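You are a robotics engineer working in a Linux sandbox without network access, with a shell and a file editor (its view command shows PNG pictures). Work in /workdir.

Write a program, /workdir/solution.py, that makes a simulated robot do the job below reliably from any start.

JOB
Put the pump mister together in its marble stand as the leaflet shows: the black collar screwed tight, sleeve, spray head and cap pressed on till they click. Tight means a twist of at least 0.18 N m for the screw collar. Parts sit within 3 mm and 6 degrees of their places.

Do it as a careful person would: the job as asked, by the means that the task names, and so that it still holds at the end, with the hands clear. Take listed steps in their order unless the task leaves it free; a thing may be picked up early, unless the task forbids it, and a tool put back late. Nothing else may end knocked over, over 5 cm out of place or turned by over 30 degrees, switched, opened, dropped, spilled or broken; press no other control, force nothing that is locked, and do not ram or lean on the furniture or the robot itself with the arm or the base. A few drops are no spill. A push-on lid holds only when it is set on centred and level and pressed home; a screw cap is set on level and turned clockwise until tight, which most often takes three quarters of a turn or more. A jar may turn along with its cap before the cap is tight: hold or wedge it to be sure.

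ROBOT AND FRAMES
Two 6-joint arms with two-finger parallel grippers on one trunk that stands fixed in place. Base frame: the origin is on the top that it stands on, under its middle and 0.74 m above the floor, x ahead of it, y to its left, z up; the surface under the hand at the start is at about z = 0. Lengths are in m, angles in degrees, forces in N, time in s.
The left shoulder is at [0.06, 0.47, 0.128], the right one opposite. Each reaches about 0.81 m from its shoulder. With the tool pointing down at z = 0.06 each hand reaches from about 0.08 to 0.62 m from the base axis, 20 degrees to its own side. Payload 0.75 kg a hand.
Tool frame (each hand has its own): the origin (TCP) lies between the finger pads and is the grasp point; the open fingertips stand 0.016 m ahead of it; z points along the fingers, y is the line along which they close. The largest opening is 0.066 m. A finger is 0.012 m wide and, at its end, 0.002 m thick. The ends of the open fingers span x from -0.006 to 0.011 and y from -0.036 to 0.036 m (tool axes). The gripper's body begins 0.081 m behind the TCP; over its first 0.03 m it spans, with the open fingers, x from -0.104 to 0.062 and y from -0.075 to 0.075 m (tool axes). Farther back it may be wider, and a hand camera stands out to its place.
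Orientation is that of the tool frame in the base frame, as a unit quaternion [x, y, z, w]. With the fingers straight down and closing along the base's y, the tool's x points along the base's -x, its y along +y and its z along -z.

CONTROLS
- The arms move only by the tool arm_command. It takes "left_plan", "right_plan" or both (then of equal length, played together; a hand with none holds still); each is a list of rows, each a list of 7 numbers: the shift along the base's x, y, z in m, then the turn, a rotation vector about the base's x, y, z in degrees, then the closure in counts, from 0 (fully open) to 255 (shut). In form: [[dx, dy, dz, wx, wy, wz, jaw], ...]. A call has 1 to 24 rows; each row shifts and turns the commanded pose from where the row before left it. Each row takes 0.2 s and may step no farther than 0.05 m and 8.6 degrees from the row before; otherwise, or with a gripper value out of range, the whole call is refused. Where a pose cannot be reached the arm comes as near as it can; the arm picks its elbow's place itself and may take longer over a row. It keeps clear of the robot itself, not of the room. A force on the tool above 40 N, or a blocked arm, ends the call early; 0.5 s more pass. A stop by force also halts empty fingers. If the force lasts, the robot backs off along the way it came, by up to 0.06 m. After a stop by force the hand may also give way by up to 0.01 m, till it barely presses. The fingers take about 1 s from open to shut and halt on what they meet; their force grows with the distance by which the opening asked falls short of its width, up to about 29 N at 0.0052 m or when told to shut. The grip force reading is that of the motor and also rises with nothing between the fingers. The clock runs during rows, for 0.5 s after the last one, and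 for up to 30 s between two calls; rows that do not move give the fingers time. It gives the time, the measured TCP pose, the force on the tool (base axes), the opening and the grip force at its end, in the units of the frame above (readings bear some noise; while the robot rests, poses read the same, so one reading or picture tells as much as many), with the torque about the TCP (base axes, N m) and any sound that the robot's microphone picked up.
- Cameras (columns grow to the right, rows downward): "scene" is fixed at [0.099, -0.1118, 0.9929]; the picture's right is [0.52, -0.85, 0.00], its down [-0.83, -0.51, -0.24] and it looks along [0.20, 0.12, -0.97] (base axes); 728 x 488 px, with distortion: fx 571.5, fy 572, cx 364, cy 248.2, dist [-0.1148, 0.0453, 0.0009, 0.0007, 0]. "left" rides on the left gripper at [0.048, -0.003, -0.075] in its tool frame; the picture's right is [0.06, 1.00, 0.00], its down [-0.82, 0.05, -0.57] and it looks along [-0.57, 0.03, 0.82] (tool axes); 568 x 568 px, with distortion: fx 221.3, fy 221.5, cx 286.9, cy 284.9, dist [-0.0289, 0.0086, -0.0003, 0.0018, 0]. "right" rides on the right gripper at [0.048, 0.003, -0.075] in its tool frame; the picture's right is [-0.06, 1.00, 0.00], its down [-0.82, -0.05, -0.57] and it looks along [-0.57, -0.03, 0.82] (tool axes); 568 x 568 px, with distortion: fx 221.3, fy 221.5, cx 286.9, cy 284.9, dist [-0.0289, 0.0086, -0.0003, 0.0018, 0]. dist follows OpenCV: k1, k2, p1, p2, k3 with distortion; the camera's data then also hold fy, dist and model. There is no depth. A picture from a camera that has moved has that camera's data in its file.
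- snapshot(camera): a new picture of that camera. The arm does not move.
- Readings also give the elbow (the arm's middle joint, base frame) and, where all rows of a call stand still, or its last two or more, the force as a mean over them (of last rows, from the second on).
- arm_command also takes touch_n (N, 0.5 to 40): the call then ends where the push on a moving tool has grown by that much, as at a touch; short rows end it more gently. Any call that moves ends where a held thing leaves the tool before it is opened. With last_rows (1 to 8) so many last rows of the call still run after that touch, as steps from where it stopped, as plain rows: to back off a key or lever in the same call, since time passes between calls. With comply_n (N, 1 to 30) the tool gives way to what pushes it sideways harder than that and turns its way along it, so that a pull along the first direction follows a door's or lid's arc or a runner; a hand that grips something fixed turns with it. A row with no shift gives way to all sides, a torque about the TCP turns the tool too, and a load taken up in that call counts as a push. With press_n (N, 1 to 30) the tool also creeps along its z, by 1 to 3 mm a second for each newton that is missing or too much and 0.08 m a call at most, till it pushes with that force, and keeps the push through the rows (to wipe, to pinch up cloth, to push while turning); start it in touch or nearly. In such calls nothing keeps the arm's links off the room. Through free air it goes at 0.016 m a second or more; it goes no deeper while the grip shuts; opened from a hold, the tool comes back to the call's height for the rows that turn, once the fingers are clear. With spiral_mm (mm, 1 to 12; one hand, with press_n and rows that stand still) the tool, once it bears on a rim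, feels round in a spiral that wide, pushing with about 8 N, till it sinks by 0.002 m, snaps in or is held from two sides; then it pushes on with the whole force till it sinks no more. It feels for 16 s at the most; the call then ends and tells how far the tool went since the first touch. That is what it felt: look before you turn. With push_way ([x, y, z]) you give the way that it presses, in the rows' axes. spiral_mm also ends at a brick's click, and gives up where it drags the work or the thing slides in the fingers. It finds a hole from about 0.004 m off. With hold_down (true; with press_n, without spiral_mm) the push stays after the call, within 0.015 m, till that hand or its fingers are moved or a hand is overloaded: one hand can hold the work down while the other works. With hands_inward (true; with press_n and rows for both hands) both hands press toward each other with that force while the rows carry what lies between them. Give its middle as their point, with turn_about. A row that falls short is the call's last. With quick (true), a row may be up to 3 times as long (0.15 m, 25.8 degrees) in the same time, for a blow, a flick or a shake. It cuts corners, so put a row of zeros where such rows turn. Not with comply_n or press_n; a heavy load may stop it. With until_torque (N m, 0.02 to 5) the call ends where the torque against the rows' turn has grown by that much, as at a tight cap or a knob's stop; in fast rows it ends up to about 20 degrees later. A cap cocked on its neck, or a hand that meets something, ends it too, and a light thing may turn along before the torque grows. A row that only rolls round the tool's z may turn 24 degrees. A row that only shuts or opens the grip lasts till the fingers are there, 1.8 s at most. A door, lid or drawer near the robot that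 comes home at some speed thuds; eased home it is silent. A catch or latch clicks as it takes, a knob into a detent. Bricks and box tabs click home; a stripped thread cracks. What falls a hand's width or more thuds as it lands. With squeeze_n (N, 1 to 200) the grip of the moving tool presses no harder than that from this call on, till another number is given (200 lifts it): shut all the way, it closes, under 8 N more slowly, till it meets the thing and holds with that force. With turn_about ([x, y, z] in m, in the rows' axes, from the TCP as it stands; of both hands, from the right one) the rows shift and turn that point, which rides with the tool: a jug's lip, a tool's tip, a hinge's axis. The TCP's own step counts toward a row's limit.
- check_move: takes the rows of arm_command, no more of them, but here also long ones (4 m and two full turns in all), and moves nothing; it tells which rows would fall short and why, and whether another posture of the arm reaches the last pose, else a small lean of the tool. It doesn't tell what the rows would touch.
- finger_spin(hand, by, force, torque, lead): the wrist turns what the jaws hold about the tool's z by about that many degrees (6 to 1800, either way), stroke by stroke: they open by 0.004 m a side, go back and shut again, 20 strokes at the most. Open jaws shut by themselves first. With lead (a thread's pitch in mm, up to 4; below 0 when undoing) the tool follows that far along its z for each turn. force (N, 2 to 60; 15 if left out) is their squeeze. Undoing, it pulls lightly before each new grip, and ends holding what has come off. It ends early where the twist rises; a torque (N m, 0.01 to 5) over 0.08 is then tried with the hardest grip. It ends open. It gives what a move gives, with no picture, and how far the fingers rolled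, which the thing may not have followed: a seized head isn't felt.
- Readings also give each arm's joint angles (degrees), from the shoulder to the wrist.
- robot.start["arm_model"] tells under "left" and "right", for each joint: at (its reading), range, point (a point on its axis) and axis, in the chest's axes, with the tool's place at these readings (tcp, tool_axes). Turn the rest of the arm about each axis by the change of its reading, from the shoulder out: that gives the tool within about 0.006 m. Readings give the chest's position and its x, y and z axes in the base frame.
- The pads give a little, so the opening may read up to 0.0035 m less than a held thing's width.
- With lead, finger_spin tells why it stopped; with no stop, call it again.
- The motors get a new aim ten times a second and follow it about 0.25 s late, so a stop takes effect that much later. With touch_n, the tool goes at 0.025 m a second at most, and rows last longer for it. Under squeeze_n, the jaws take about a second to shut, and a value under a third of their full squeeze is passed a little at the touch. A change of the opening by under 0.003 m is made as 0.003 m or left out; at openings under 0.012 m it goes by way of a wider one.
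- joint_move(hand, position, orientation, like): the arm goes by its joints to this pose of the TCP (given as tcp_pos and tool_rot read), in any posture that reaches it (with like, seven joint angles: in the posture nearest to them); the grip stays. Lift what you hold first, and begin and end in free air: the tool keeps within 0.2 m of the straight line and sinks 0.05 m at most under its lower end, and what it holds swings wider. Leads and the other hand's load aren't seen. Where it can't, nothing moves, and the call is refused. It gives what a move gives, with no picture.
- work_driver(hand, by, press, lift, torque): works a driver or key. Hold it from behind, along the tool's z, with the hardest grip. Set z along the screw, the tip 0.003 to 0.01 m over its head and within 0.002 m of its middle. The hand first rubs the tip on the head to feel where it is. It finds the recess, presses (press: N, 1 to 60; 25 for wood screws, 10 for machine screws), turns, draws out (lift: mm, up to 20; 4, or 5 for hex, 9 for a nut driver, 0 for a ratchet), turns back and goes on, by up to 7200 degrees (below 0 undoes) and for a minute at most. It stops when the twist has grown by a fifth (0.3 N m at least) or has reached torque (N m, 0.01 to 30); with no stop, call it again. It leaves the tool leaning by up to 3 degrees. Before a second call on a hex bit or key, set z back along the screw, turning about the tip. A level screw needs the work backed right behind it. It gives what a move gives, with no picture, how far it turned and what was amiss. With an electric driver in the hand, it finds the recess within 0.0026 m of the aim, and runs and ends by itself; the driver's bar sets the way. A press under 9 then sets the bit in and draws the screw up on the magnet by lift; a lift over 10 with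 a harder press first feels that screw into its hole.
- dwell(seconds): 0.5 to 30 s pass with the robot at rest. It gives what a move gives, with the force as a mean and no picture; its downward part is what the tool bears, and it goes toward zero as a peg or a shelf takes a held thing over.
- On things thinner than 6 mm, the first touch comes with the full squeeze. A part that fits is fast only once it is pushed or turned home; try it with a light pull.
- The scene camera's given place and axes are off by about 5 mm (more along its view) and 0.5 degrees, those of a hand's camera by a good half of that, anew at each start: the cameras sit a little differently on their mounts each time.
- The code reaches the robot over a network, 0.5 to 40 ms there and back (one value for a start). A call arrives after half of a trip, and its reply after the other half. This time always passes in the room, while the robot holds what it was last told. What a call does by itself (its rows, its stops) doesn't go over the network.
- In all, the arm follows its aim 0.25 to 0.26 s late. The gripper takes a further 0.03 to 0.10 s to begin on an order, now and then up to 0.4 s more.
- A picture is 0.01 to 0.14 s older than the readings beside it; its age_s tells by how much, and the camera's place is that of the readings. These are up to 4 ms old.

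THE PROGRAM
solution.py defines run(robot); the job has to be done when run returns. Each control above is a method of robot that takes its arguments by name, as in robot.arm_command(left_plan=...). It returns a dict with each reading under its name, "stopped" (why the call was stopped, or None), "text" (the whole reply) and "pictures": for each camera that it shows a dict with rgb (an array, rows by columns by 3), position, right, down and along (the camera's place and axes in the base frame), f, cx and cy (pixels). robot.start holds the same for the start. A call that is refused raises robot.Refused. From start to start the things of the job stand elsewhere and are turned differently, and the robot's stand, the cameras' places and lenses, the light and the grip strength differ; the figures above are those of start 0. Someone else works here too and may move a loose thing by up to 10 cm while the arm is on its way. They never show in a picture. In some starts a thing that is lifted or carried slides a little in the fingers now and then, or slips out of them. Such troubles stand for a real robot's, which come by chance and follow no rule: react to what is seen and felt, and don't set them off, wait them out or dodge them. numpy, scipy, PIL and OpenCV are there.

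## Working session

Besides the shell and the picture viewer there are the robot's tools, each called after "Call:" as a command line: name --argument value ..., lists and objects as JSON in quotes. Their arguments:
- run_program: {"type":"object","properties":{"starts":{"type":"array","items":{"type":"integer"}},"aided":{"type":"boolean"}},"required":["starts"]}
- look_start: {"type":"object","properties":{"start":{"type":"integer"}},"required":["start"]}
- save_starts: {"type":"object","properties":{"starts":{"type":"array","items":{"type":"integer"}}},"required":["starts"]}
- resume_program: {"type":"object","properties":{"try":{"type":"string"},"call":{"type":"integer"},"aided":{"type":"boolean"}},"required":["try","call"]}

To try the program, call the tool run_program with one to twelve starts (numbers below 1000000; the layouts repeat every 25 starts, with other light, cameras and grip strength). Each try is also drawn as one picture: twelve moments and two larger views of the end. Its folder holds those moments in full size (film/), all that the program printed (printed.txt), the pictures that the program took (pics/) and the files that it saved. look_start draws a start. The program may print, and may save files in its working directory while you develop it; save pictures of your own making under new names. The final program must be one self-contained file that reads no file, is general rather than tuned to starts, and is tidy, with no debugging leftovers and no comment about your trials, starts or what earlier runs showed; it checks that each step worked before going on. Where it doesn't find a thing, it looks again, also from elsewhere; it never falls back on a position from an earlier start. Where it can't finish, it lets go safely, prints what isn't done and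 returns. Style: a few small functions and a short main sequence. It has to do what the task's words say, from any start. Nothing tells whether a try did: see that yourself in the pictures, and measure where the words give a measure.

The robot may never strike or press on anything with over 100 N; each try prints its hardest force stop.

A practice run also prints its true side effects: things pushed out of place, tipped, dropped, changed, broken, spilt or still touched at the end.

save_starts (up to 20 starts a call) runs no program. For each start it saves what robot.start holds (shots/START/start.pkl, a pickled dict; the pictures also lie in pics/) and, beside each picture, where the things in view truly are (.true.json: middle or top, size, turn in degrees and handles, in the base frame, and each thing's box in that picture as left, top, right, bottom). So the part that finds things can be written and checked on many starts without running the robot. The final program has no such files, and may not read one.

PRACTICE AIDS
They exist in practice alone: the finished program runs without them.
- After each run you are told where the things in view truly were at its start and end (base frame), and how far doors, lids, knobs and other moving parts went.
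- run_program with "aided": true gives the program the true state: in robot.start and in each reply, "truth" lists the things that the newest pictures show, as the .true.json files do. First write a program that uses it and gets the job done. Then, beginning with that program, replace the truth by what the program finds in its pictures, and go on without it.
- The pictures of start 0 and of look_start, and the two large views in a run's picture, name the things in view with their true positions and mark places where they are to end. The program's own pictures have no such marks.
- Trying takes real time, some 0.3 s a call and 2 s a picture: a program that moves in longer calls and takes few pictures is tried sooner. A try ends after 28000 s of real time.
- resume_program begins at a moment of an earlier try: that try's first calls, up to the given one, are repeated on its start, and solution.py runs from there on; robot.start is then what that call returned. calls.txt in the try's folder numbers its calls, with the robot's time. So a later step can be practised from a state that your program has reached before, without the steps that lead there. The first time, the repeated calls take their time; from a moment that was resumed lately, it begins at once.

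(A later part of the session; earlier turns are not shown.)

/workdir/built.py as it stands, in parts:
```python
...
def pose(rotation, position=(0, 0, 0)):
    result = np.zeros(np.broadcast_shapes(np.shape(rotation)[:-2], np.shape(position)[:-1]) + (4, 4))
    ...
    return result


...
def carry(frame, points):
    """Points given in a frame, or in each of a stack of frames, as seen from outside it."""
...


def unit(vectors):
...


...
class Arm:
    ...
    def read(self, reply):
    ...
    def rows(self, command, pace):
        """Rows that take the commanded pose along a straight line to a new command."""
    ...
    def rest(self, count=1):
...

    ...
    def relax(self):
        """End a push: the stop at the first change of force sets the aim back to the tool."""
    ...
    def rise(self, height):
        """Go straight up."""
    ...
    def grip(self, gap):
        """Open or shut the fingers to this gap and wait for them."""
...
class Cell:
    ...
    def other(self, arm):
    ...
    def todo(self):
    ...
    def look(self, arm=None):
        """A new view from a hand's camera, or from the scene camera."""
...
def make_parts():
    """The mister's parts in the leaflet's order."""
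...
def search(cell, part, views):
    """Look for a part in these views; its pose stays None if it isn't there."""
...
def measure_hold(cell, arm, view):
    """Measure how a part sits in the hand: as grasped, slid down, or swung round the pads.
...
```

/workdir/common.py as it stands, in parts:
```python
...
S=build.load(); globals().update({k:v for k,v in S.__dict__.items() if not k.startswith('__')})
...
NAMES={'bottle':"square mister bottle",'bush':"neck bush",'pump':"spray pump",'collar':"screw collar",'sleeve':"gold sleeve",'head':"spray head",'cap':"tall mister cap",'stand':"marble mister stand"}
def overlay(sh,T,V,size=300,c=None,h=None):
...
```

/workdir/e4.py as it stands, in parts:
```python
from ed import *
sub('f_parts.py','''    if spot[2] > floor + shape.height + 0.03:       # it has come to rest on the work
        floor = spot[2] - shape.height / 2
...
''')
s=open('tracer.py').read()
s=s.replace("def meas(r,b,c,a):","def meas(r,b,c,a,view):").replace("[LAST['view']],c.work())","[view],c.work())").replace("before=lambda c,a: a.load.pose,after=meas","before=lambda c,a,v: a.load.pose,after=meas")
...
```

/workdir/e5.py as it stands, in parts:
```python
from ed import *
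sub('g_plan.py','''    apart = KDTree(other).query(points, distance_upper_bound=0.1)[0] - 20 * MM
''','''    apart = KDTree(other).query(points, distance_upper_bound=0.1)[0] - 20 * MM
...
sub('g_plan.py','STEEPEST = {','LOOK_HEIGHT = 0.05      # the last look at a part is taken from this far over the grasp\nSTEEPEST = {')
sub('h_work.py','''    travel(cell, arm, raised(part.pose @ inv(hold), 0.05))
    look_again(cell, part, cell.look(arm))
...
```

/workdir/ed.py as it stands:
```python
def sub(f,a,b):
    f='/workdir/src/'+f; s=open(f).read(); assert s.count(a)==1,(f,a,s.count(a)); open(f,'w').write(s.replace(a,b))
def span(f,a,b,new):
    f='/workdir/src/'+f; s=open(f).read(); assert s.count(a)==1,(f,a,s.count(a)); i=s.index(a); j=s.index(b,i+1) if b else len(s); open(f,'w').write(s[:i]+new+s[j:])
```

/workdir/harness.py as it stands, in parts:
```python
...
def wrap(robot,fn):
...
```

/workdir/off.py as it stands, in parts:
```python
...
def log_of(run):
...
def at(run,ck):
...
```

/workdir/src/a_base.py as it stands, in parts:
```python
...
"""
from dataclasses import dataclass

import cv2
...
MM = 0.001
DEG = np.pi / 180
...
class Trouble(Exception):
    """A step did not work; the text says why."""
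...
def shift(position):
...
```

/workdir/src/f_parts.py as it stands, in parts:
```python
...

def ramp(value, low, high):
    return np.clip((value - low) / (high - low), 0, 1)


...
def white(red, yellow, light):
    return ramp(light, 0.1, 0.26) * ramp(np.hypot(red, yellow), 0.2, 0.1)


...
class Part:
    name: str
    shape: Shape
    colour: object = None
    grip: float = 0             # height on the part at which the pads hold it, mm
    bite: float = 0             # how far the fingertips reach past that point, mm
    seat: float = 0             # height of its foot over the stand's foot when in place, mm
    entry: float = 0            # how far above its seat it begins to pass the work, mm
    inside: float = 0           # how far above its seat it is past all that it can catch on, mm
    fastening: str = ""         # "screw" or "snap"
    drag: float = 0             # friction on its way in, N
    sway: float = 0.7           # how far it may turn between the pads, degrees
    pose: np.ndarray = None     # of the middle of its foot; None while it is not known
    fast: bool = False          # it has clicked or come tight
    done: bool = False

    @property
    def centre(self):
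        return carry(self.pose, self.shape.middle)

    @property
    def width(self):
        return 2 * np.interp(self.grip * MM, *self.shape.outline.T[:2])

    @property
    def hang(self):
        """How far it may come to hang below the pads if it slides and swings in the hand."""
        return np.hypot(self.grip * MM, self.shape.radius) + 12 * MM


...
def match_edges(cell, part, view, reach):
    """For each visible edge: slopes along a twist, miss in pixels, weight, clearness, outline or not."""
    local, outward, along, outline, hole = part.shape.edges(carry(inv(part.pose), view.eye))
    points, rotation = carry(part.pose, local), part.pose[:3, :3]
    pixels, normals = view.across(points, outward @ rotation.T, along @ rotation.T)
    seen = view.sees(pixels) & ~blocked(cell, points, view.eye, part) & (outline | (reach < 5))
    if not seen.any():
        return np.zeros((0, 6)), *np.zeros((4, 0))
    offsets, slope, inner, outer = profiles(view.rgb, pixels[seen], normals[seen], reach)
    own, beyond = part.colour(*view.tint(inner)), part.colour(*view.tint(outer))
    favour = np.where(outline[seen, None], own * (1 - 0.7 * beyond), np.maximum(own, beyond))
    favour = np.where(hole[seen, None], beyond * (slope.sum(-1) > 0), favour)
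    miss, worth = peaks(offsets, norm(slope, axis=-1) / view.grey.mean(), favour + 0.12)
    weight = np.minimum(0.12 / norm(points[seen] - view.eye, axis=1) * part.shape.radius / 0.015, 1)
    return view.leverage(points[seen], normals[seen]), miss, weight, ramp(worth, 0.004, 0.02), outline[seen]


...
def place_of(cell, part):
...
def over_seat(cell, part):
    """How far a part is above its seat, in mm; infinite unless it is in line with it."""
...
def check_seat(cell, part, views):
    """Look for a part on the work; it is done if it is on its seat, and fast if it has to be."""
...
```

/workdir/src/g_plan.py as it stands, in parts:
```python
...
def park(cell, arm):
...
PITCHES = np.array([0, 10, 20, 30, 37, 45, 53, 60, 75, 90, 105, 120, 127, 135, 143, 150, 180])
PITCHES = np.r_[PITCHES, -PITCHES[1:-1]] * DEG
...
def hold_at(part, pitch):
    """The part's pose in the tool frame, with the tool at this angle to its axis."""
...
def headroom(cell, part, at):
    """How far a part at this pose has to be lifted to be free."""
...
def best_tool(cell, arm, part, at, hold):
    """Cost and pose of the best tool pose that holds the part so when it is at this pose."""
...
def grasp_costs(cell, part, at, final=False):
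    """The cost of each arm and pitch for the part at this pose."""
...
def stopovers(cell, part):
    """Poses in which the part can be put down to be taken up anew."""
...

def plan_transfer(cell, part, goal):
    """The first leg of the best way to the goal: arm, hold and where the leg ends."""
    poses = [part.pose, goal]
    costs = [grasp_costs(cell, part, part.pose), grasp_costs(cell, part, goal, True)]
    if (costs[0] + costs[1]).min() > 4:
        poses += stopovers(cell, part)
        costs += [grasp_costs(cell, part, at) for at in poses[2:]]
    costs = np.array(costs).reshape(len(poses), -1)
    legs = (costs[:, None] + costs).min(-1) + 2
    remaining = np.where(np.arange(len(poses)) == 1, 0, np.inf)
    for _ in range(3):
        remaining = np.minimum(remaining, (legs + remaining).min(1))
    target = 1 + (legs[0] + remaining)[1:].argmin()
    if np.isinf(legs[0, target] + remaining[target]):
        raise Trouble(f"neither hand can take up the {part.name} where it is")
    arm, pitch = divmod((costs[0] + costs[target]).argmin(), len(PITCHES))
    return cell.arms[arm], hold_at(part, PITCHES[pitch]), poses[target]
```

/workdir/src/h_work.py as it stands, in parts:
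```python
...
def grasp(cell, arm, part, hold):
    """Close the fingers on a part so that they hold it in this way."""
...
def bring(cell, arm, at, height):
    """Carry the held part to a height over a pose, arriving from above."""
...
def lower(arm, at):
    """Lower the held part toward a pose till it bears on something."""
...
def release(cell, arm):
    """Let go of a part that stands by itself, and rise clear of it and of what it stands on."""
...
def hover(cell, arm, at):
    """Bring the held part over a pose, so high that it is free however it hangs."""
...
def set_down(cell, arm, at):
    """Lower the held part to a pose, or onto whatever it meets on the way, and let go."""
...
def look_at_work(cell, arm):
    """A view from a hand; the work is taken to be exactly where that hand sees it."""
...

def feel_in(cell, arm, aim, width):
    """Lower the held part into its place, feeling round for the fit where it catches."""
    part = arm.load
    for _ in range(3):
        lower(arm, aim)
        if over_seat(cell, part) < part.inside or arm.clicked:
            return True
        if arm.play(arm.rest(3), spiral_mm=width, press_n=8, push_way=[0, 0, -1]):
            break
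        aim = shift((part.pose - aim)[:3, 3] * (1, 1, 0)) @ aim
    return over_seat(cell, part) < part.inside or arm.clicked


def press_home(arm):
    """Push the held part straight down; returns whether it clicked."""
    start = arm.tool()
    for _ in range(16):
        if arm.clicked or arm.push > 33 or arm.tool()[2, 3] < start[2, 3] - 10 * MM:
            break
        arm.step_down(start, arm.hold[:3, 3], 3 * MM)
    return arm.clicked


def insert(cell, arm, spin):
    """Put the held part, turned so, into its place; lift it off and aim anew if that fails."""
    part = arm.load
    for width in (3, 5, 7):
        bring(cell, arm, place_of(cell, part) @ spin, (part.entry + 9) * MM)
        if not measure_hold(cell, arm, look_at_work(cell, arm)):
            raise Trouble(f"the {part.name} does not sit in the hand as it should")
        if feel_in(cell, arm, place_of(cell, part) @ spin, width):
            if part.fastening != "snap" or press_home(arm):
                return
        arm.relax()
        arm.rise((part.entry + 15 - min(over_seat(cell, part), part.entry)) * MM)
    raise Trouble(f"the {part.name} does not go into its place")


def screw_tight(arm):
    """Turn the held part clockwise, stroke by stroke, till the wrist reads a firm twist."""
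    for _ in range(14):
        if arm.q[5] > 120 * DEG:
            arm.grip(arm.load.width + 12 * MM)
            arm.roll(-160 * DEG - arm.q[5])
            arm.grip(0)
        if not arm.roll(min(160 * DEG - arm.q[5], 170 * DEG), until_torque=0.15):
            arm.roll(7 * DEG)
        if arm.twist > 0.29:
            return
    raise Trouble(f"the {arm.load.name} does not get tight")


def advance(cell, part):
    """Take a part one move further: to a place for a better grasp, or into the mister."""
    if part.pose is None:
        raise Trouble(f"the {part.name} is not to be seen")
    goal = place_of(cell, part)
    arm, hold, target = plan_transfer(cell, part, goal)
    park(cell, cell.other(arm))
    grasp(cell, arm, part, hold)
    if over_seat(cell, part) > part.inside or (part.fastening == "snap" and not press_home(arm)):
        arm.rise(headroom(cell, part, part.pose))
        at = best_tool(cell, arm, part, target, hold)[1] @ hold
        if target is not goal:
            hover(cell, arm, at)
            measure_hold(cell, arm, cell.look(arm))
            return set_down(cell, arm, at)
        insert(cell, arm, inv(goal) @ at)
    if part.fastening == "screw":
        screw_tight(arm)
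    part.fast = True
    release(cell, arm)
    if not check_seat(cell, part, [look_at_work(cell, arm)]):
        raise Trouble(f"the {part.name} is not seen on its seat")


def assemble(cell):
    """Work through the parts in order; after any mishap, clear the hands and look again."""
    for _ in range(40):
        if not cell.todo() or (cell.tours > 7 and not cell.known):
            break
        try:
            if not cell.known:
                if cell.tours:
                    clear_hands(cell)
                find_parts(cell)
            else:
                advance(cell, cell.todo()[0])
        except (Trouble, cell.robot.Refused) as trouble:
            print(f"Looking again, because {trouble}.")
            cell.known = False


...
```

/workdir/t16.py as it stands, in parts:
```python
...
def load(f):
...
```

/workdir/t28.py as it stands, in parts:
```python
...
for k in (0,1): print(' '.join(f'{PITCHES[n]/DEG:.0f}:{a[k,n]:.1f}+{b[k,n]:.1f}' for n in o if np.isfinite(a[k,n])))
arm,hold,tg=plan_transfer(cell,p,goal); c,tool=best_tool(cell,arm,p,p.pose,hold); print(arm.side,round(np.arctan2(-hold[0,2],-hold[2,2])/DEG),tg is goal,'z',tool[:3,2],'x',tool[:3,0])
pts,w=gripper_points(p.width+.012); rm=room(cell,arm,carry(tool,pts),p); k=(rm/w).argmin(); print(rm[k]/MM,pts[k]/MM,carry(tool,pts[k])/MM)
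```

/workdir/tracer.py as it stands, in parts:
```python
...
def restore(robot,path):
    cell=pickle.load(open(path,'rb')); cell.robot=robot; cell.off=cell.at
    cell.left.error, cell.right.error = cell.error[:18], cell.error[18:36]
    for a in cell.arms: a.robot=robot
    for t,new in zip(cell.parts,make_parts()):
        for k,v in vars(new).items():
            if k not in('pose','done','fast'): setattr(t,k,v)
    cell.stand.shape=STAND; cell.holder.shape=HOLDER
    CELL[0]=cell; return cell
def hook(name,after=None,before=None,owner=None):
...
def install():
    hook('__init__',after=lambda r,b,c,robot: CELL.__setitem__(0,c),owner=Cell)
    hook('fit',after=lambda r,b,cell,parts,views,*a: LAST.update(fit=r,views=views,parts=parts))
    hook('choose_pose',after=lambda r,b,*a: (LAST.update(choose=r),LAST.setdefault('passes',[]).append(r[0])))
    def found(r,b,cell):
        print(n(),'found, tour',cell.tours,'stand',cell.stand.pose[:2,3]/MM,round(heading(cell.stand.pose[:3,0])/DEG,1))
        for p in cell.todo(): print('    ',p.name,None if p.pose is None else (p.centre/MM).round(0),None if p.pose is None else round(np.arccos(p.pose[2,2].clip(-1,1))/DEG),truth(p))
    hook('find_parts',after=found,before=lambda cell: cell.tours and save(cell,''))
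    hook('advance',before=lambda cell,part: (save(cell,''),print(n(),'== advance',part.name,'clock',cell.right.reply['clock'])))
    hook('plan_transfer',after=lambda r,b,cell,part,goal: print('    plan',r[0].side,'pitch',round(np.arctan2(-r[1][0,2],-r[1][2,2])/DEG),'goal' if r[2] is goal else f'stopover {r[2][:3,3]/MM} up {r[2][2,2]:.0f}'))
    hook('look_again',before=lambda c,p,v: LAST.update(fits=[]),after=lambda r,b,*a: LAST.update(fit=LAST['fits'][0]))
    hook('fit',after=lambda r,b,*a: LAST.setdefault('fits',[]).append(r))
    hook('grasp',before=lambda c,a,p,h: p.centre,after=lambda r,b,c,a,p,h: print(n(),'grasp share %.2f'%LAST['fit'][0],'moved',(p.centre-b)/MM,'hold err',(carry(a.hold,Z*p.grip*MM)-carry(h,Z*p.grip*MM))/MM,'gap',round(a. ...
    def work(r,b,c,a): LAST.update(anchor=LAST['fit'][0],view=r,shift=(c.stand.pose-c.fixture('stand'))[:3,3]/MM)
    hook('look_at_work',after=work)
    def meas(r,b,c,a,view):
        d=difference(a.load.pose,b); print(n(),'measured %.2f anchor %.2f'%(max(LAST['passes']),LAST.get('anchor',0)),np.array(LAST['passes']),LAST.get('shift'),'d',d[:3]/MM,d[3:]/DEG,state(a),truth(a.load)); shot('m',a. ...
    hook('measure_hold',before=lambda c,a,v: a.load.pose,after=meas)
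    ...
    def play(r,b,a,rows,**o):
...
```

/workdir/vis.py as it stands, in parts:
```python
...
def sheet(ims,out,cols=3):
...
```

View /workdir/tmp.png

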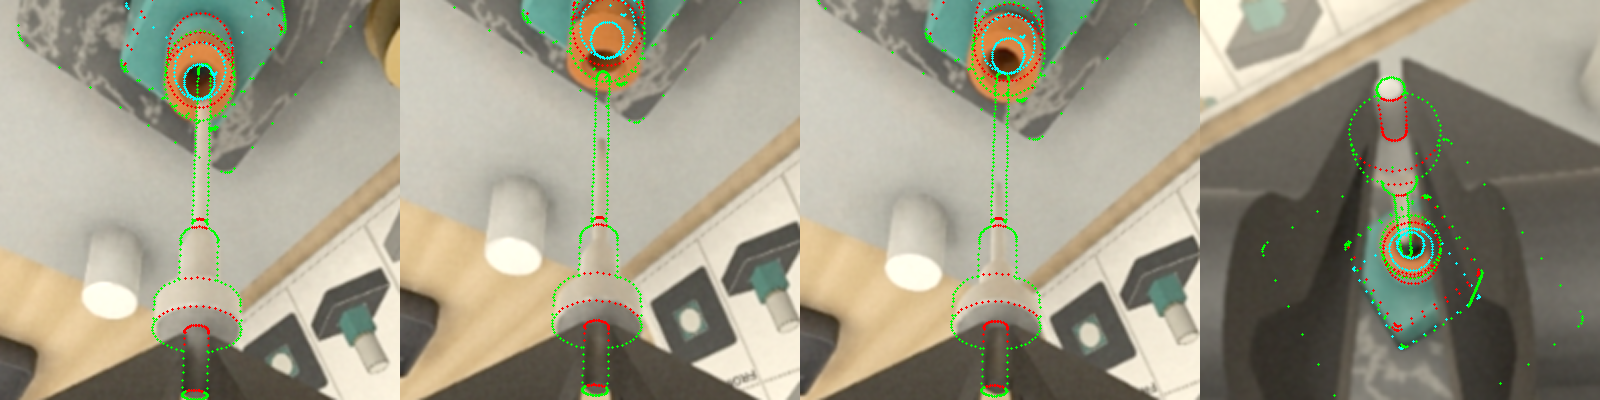

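```bash
cd /workdir && cat > mkms.py <<'E'
# collect in-hand measurements: (cell, side, reply) per ms_*.pkl
from off import *
import re
os.makedirs('ms2',exist_ok=True)
for d in sys.argv[1:]:
    run=d.split('/')[-1]; log=log_of(run); off=0
    for f in glob.glob(d+'/ms_*.pkl'):
        n=int(re.search(r'ms_(\d+)',f).group(1)); cell,side=pickle.load(open(f,'rb'))
        if n>=len(log) or log[n][0]!='snapshot': print('skip',f); continue
        pickle.dump((cell,side,log[n][2]),open(f'ms2/{run}_{n}_{getattr(cell,side).load.name.split()[-1]}.pkl','wb'))
E
python3 mkms.py runs/031_* runs/033_*; ls ms2 | wc -l; ls ms2/*pump* | wc -l; ls ms | wc -l; du -sh ms ms2 runs; df -h . | tail -1
cat > t34.py <<'E'
from t16 import *
ims=[]
for f in sorted(glob.glob('ms2/*pump.pkl')):
    cell,arm,view,T=load(f); part=arm.load; held=part.pose
    P=[]; cp=S.choose_pose
    def spy(*a): r=cp(*a); P.append(r[0]); return r
    S.choose_pose=spy
    try: ok=measure_hold(cell,arm,view)
    except Trouble as e: ok='swung'
    S.choose_pose=cp
    t=T[NAMES['pump']]; b=T.get(NAMES['bush']) or T[NAMES['bottle']]
    tool=arm.tool(); true=(np.array(t['centre'])-b['centre'])[:2]
    e=lambda at: (tool[:3,:3].T@np.r_[(carry(at,Z*.052)-cell.stand.pose[:3,3])[:2]-true,0])/MM
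    sw=lambda at: np.degrees(np.arctan2(at[:3,2]@unit(np.cross(tool[:3,1],Z)),at[2,2]))
    print(f[4:-9].ljust(16),'pitch %3.0f'%np.degrees(np.arctan2(-arm.hold[0,2],-arm.hold[2,2])),np.array(P),ok,'swing held %.1f fit %.1f'%(sw(held),sw(part.pose)),'true tilt',t['tilt'],'err held',e(held)[:2],'fit',e(part.pose)[:2])
    c=carry(part.pose,Z*.03); ims.append(overlay(part.shape,part.pose,view,260,c,int(221*.045/norm(c-view.eye))))
vis.sheet(ims,'tmp.png',7)
E
python3 t34.py
```

```text
176
25
121
202M	ms
295M	ms2
6.7G	runs
/dev/vda        252G  8.8G   73G  11% /
031_start10_113  pitch  29 [0.52 0.43 0.52] True swing held 0.3 fit -0.8 true tilt 1 err held [ 1.46 -1.32] fit [ 0.02 -0.45]
031_start13_106  pitch  28 [0.52 0.5  0.58] True swing held 0.2 fit -1.6 true tilt 2 err held [1.17 1.09] fit [-0.49  0.15]
031_start15_116  pitch  34 [0.48 0.43 0.47] True swing held 0.5 fit 4.6 true tilt 1 err held [ 0.11 -0.63] fit [ 2.65 -0.46]
031_start17_110  pitch  33 [0.55 0.45 0.55] True swing held 0.3 fit 4.0 true tilt 0 err held [-0.31  1.01] fit [1.59 0.39]
031_start18_113  pitch  28 [0.42 0.31 0.34] True swing held 0.3 fit -1.7 true tilt 2 err held [0.77 0.09] fit [-1.37 -0.29]
031_start20_121  pitch  29 [0.48 0.43 0.5 ] True swing held 0.4 fit -0.3 true tilt 0 err held [0.15 0.41] fit [-1.08 -0.3 ]
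031_start21_120  pitch  29 [0.5  0.47 0.51] True swing held 0.3 fit -1.1 true tilt 1 err held [1.25 0.11] fit [0.1  0.49]
031_start22_108  pitch  34 [0.51 0.43 0.52] True swing held 0.4 fit 4.6 true tilt 0 err held [ 1.16 -0.26] fit [ 3.33 -0.59]
031_start24_118  pitch  29 [0.47 0.42 0.49] True swing held 0.7 fit -0.3 true tilt 0 err held [0.56 0.15] fit [-0.55  0.41]
031_start5_110   pitch  27 [0.47 0.44 0.49] True swing held 0.2 fit -2.1 true tilt 1 err held [ 1.05 -0.95] fit [-0.67 -0.63]
033_start11_108  pitch  30 [0.54 0.48 0.53] True swing held 0.2 fit -0.2 true tilt 0 err held [ 0.18 -0.11] fit [-0.98 -0.13]
033_start16_117  pitch  29 [0.48 0.45 0.49] True swing held 0.1 fit -0.2 true tilt 0 err held [-0.11 -0.05] fit [-0.86  0.01]
033_start19_125  pitch  30 [0.51 0.43 0.51] True swing held 0.2 fit 0.1 true tilt 0 err held [-0.63  0.63] fit [-1.66 -0.41]
033_start23_146  pitch  29 [0.45 0.39 0.5 ] True swing held 0.7 fit -0.3 true tilt 0 err held [-0.39  1.26] fit [-1.12 -0.23]
033_start3_137   pitch  35 [0.54 0.53 0.53] True swing held 0.3 fit 5.1 true tilt 1 err held [0.12 0.21] fit [2.75 0.12]
033_start40_113  pitch  30 [0.52 0.44 0.52] True swing held 0.4 fit 0.3 true tilt 1 err held [-0.32 -0.23] fit [-0.77  0.39]
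033_start41_118  pitch  29 [0.53 0.48 0.56] True swing held 0.3 fit -1.0 true tilt 0 err held [0.36 0.96] fit [-0.07  0.41]
033_start42_200  pitch  29 [0.38 0.34 0.46] True swing held 0.8 fit -0.5 true tilt 0 err held [ 0.91 -1.02] fit [-0.31 -0.77]
033_start43_101  pitch  29 [0.42 0.31 0.31] True swing held 0.6 fit -0.3 true tilt 1 err held [-0.25  0.7 ] fit [-1.63  0.05]
033_start44_190  pitch  29 [0.46 0.39 0.49] True swing held 0.3 fit -0.2 true tilt 1 err held [0.44 1.  ] fit [ 0.08 -0.45]
033_start8_119   pitch  36 [0.53 0.46 0.53] True swing held 0.7 fit 6.3 true tilt 1 err held [ 0.06 -0.41] fit [ 3.68 -0.1 ]
033_start8_153   pitch  33 [0.36 0.2  0.21] True swing held 0.1 fit -2.7 true tilt 15 err held [ 8.38 -1.45] fit [ 5.51 -1.52]
033_start8_179   pitch  33 [0.26 0.17 0.45] False swing held -0.1 fit -0.1 true tilt 21 err held [10.78 -1.25] fit [10.78 -1.25]
033_start8_274   pitch -62 [0.53 0.64] True swing held -0.4 fit -2.5 true tilt 1 err held [1.25 1.36] fit [0.31 0.11]
033_start9_111   pitch  29 [0.46 0.39 0.49] True swing held 0.0 fit -1.0 true tilt 1 err held [0.32 0.74] fit [-0.86  0.02]
```

View /workdir/tmp.png

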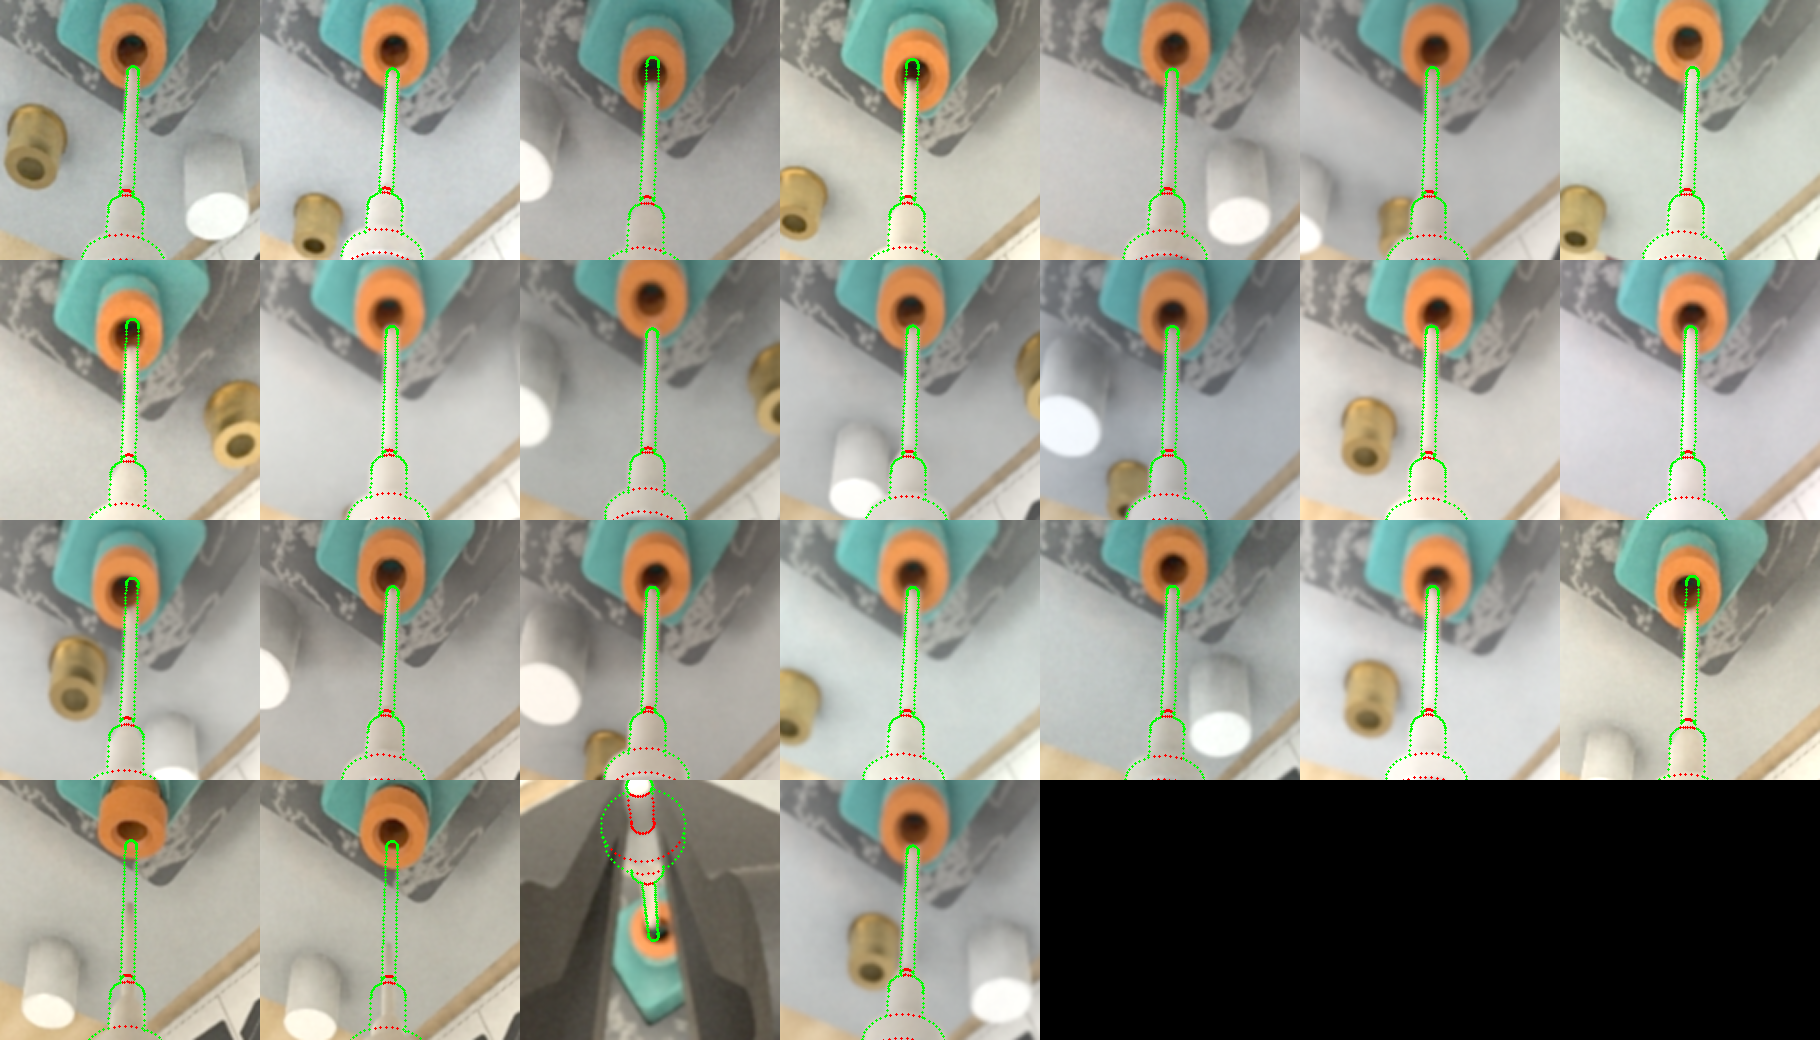

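```bash
cd /workdir && python3 - <<'E'
from ed import *
sub('f_parts.py','''    return ramp(light, 0.1, 0.26) * ramp(np.hypot(red, yellow), 0.2, 0.1)
''','''    """In the shade it may pass for the board's grey, but never for the bush's hole."""
    chroma = np.hypot(red, yellow)
    hole = np.maximum(ramp(light, -0.7, -0.9), ramp(red, 0.3, 0.45))
    return ramp(light, 0.1, 0.26) * ramp(chroma, 0.2, 0.1) - ANY_EDGE * hole
''')
sub('f_parts.py','favour + 0.12)','favour + ANY_EDGE)')
sub('f_parts.py','''def ramp(value''','''ANY_EDGE = 0.12     # what an edge is worth if it lacks the colour sought; with that colour, 1 more


def ramp(value''')
E
python3 t34.py
```

```text
031_start10_113  pitch  29 [0.5 0.4 0.5] True swing held 0.3 fit -0.8 true tilt 1 err held [ 1.46 -1.32] fit [ 0.04 -0.45]
031_start13_106  pitch  28 [0.51 0.5  0.53] True swing held 0.2 fit -2.2 true tilt 2 err held [1.17 1.09] fit [-0.21  0.3 ]
031_start15_116  pitch  29 [0.43 0.43 0.44] True swing held 0.5 fit -0.2 true tilt 1 err held [ 0.11 -0.63] fit [-0.24 -0.4 ]
031_start17_110  pitch  29 [0.5  0.49 0.49] True swing held 0.3 fit -0.4 true tilt 0 err held [-0.31  1.01] fit [-0.75  0.55]
031_start18_113  pitch  28 [0.39 0.29 0.28] True swing held 0.3 fit -1.7 true tilt 2 err held [0.77 0.09] fit [-1.33 -0.28]
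031_start20_121  pitch  29 [0.48 0.49 0.5 ] True swing held 0.4 fit -0.3 true tilt 0 err held [0.15 0.41] fit [-1.08 -0.31]
031_start21_120  pitch  29 [0.46 0.48 0.46] True swing held 0.3 fit -1.1 true tilt 1 err held [1.25 0.11] fit [0.02 0.48]
031_start22_108  pitch  28 [0.47 0.46 0.45] True swing held 0.4 fit -1.0 true tilt 0 err held [ 1.16 -0.26] fit [ 0.19 -0.3 ]
031_start24_118  pitch  29 [0.43 0.42 0.41] True swing held 0.7 fit -0.2 true tilt 0 err held [0.56 0.15] fit [-0.53  0.39]
031_start5_110   pitch  27 [0.46 0.44 0.46] True swing held 0.2 fit -2.1 true tilt 1 err held [ 1.05 -0.95] fit [-0.67 -0.63]
033_start11_108  pitch  29 [0.47 0.47 0.45] True swing held 0.2 fit -1.0 true tilt 0 err held [ 0.18 -0.11] fit [-0.61 -0.05]
033_start16_117  pitch  29 [0.44 0.45 0.38] True swing held 0.1 fit -0.1 true tilt 0 err held [-0.11 -0.05] fit [-0.86  0.  ]
033_start19_125  pitch  30 [0.5  0.41 0.5 ] True swing held 0.2 fit 0.1 true tilt 0 err held [-0.63  0.63] fit [-1.65 -0.42]
033_start23_146  pitch  29 [0.45 0.39 0.24] True swing held 0.7 fit -0.3 true tilt 0 err held [-0.39  1.26] fit [-1.16 -0.23]
033_start3_137   pitch  29 [0.45 0.44 0.49] True swing held 0.3 fit -0.7 true tilt 1 err held [0.12 0.21] fit [-0.7   0.32]
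033_start40_113  pitch  30 [0.52 0.44 0.51] True swing held 0.4 fit 0.3 true tilt 1 err held [-0.32 -0.23] fit [-0.8   0.39]
033_start41_118  pitch  29 [0.5  0.49 0.58] True swing held 0.3 fit -1.0 true tilt 0 err held [0.36 0.96] fit [-0.22  0.39]
033_start42_200  pitch  29 [0.33 0.34 0.37] True swing held 0.8 fit -0.5 true tilt 0 err held [ 0.91 -1.02] fit [-0.24 -0.77]
033_start43_101  pitch  29 [0.38 0.31 0.08] True swing held 0.6 fit -0.3 true tilt 1 err held [-0.25  0.7 ] fit [-1.63  0.07]
033_start44_190  pitch  29 [0.42 0.39 0.29] True swing held 0.3 fit -0.5 true tilt 1 err held [0.44 1.  ] fit [ 0.22 -0.38]
033_start8_119   pitch  30 [0.52 0.46 0.51] True swing held 0.7 fit 0.5 true tilt 1 err held [ 0.06 -0.41] fit [-0.72  0.13]
033_start8_153   pitch  36 [0.12 0.2  0.39] False swing held 0.1 fit 0.1 true tilt 15 err held [ 8.38 -1.45] fit [ 8.38 -1.45]
033_start8_179   pitch  33 [0.21 0.14 0.43] False swing held -0.1 fit -0.1 true tilt 21 err held [10.78 -1.25] fit [10.78 -1.25]
033_start8_274   pitch -58 [0.55 0.64] True swing held -0.4 fit 1.2 true tilt 1 err held [1.25 1.36] fit [ 1.58 -0.09]
033_start9_111   pitch  29 [0.44 0.39 0.47] True swing held 0.0 fit -1.0 true tilt 1 err held [0.32 0.74] fit [-0.83  0.02]
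```

```bash
cd /workdir && python3 - <<'E'
from ed import *
sub('a_base.py','import dataclass\n','import dataclass, field\n')
sub('f_parts.py','''    done: bool = False
''','''    done: bool = False
    failed: list = field(default_factory=list)      # arm and pitch of each grasp that went wrong
''')
span('g_plan.py','def plan_transfer(cell','','''def plan_transfer(cell, part, goal):
    """The first leg of the best way to the goal: arm, pitch and where the leg ends."""
    poses = [part.pose, goal]
    costs = [grasp_costs(cell, part, part.pose), grasp_costs(cell, part, goal, True)]
    for k, arm in enumerate(cell.arms):     # shun what has gone wrong again and again
        costs[0][k] += 0.3 * sum(np.abs(PITCHES - pitch) < 18 * DEG
                                 for tried, pitch in part.failed if tried is arm) ** 2
    if (costs[0] + costs[1]).min() > 4:
        poses += stopovers(cell, part)
        costs += [grasp_costs(cell, part, at) for at in poses[2:]]
    costs = np.array(costs).reshape(len(poses), -1)
    legs = (costs[:, None] + costs).min(-1) + 2
    remaining = np.where(np.arange(len(poses)) == 1, 0, np.inf)
    for _ in range(3):
        remaining = np.minimum(remaining, (legs + remaining).min(1))
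    target = 1 + (legs[0] + remaining)[1:].argmin()
    if np.isinf(legs[0, target] + remaining[target]):
        raise Trouble(f"neither hand can take up the {part.name} where it is")
    arm, pitch = divmod((costs[0] + costs[target]).argmin(), len(PITCHES))
    return cell.arms[arm], PITCHES[pitch], poses[target]
''')
span('h_work.py','def feel_in(cell','def press_home','''def feel_in(cell, arm, aim, width):
    """Lower the held part into its place, feeling round for the fit where it catches."""
    part = arm.load
    for _ in range(3):
        lower(arm, aim)
        if not part.inside < over_seat(cell, part) < np.inf or arm.clicked:
            break
        if arm.play(arm.rest(3), spiral_mm=width, press_n=8, push_way=[0, 0, -1]):
            break
        aim = shift((part.pose - aim)[:3, 3] * (1, 1, 0)) @ aim
    return over_seat(cell, part) < part.inside or arm.clicked


''')
span('h_work.py','def insert(cell','def screw_tight','''def lift_off(cell, arm):
    """Lift the held part straight up till it is clear of the work."""
    part = arm.load
    arm.relax()
    arm.rise(max((place_of(cell, part) - part.pose)[2, 3] + part.entry * MM, 0) + 0.015)


def insert(cell, arm, spin):
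    """Put the held part, turned so, into its place; lift it off and aim anew if that fails."""
    part = arm.load
    for width in (3, 5, 7):
        bring(cell, arm, place_of(cell, part) @ spin, (part.entry + 9) * MM)
        if not measure_hold(cell, arm, look_at_work(cell, arm)) and len(part.failed) < 3:
            raise Trouble(f"the {part.name} does not sit in the hand as it should")
        if feel_in(cell, arm, place_of(cell, part) @ spin, width):
            if part.fastening != "snap" or press_home(arm):
                return
        lift_off(cell, arm)
    raise Trouble(f"the {part.name} does not go into its place")


''')
span('h_work.py','def advance(cell','def assemble','''def transfer(cell, arm, part, hold, target):
    """Pick a part up and set it down at a stopover, or, without one, fit it to the mister."""
    park(cell, cell.other(arm))
    grasp(cell, arm, part, hold)
    if over_seat(cell, part) > part.inside or (part.fastening == "snap" and not press_home(arm)):
        arm.rise(headroom(cell, part, part.pose))
        goal = place_of(cell, part)
        at = best_tool(cell, arm, part, goal if target is None else target, hold)[1] @ hold
        if target is not None:
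            hover(cell, arm, at)
            measure_hold(cell, arm, cell.look(arm))
            return set_down(cell, arm, at)
        insert(cell, arm, inv(goal) @ at)
    if part.fastening == "screw":
        screw_tight(arm)
    part.fast = True
    release(cell, arm)
    if not check_seat(cell, part, [look_at_work(cell, arm)]):
        raise Trouble(f"the {part.name} is not seen on its seat")


def advance(cell, part):
    """Take a part one move further, and remember a grasp that has gone wrong."""
    if part.pose is None:
        raise Trouble(f"the {part.name} is not to be seen")
    arm, pitch, stopover = plan_transfer(cell, part)
    part.failed.append((arm, pitch))
    transfer(cell, arm, part, hold_at(part, pitch), stopover)
    part.failed.pop()


''')
sub('h_work.py','def transfer(cell, arm, part, hold, target):','def transfer(cell, arm, part, hold, stopover):')
sub('h_work.py','goal if target is None else target','goal if stopover is None else stopover')
sub('h_work.py','if target is not None:','if stopover is not None:')
sub('g_plan.py','''def plan_transfer(cell, part, goal):
    """The first leg of the best way to the goal: arm, pitch and where the leg ends."""
    poses = [part.pose, goal]
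    costs = [grasp_costs(cell, part, part.pose), grasp_costs(cell, part, goal, True)]''','''def plan_transfer(cell, part):
    """The first leg of the best way to a part's place: arm, pitch and stopover, if any."""
    poses = [part.pose, place_of(cell, part)]
    costs = [grasp_costs(cell, part, poses[0]), grasp_costs(cell, part, poses[1], True)]''')
sub('g_plan.py','PITCHES[pitch], poses[target]','PITCHES[pitch], poses[target] if target > 1 else None')
s=open('tracer.py').read()
a=s.index("    hook('plan_transfer'"); b=s.index('\n',a)
s=s[:a]+"    hook('plan_transfer',after=lambda r,b,cell,part: print('    plan',r[0].side,'pitch',round(r[1]/DEG),'goal' if r[2] is None else f'stopover {r[2][:3,3]/MM} up {r[2][2,2]:.0f}'))"+s[b:]
s=s.replace("if k not in('pose','done','fast'): setattr(t,k,v)","if k not in('pose','done','fast','failed') or not hasattr(t,k): setattr(t,k,v)")
open('tracer.py','w').write(s)
s=open('t28.py').read().replace("arm,hold,tg=plan_transfer(cell,p,goal);","arm,pitch,tg=plan_transfer(cell,p); hold=hold_at(p,pitch);").replace("tg is goal","tg is None"); open('t28.py','w').write(s)
E
python3 -c "import tracer"; python3 t28.py 031_start19 72; sed -n '/^def put_away/,/^def clear_hands/p' src/h_work.py
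```

```text
0.5544602870941162
-37:7.9+0.6 -30:8.1+0.5 0:2.0+inf 30:1.9+0.2 37:5.8+0.3
-45:8.8+0.8 53:9.2+1.0
left 30 True z [-0.34 -0.37 -0.87] x [ 0.59  0.63 -0.5 ]
2.614337921703778 [-10.9 -29.8  -8. ] [443.64  77.98  50.14]
def put_away(cell, arm):
    """Get rid of the held part: leave it in its place if it is in, else put it down."""
    part = arm.load
    if over_seat(cell, part) < part.inside:
        return release(cell, arm)
    arm.relax()
    arm.rise(part.entry * MM + 0.01 if over_seat(cell, part) < part.entry else 0.02)
    ways = [best_tool(cell, arm, part, at, arm.hold) for at in stopovers(cell, part)]
    tool = min(ways, key=lambda way: way[0])[1]
    if tool is None:        # it cannot rest in the way it is held, so it has to tip over
        tool = leaning(free_spots(cell, part)[0], 0, 0)
        tool[2, 3] += max(tool[2, 3] - carry(tool @ arm.hold, part.shape.points)[:, 2].min(), 0.02)
    hover(cell, arm, tool @ arm.hold)
    set_down(cell, arm, tool @ arm.hold)


def clear_hands(cell):
```

```bash
cd /workdir && cat >> tracer.py <<'E'
def drops(seed,chance=0.4):
    """practice only: let a carried part fall, to exercise the recovery"""
    rng=np.random.default_rng(seed); todo={p.name for p in make_parts() if rng.random()<chance}; print('will drop',todo)
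    f=S.travel
    def travel(cell,arm,goal):
        if arm.load and arm.load.name in todo:
            todo.discard(arm.load.name); play=arm.play
            def cut(rows,**o):
                del arm.play
                k=int(rng.uniform(0,1)**2*len(rows)); part=arm.load
                if k: play(rows[:k])
                print(n(),'HEARD (practice drop)',part.name,'from',part.centre/MM)
                arm.load=None; arm.grip(arm.gap+.012); arm.jaw=255; arm.load=part
                arm.command=arm.q+arm.sag(arm.q); return play(arm.rest(3))
            arm.play=cut
        return f(cell,arm,goal)
    S.travel=travel
def go_drop(robot):
    install()
    def main(robot):
        drops(int(abs(robot.start['left_tcp_pos'][0]*1e4)+robot.start['pictures']['scene']['rgb'].sum())); S.run(robot)
    harness.wrap(robot,main)
E
python3 - <<'E'
from ed import *
sub('h_work.py','cell.tours > 7','cell.tours > 9')
E
python3 -c "import tracer"; cat > solution.py <<'E'
import sys; sys.path.insert(0,'/workdir')
import tracer
def run(robot): tracer.go_drop(robot)
E
cp solution.py stub_drop.py
```

```text
(no output)
```

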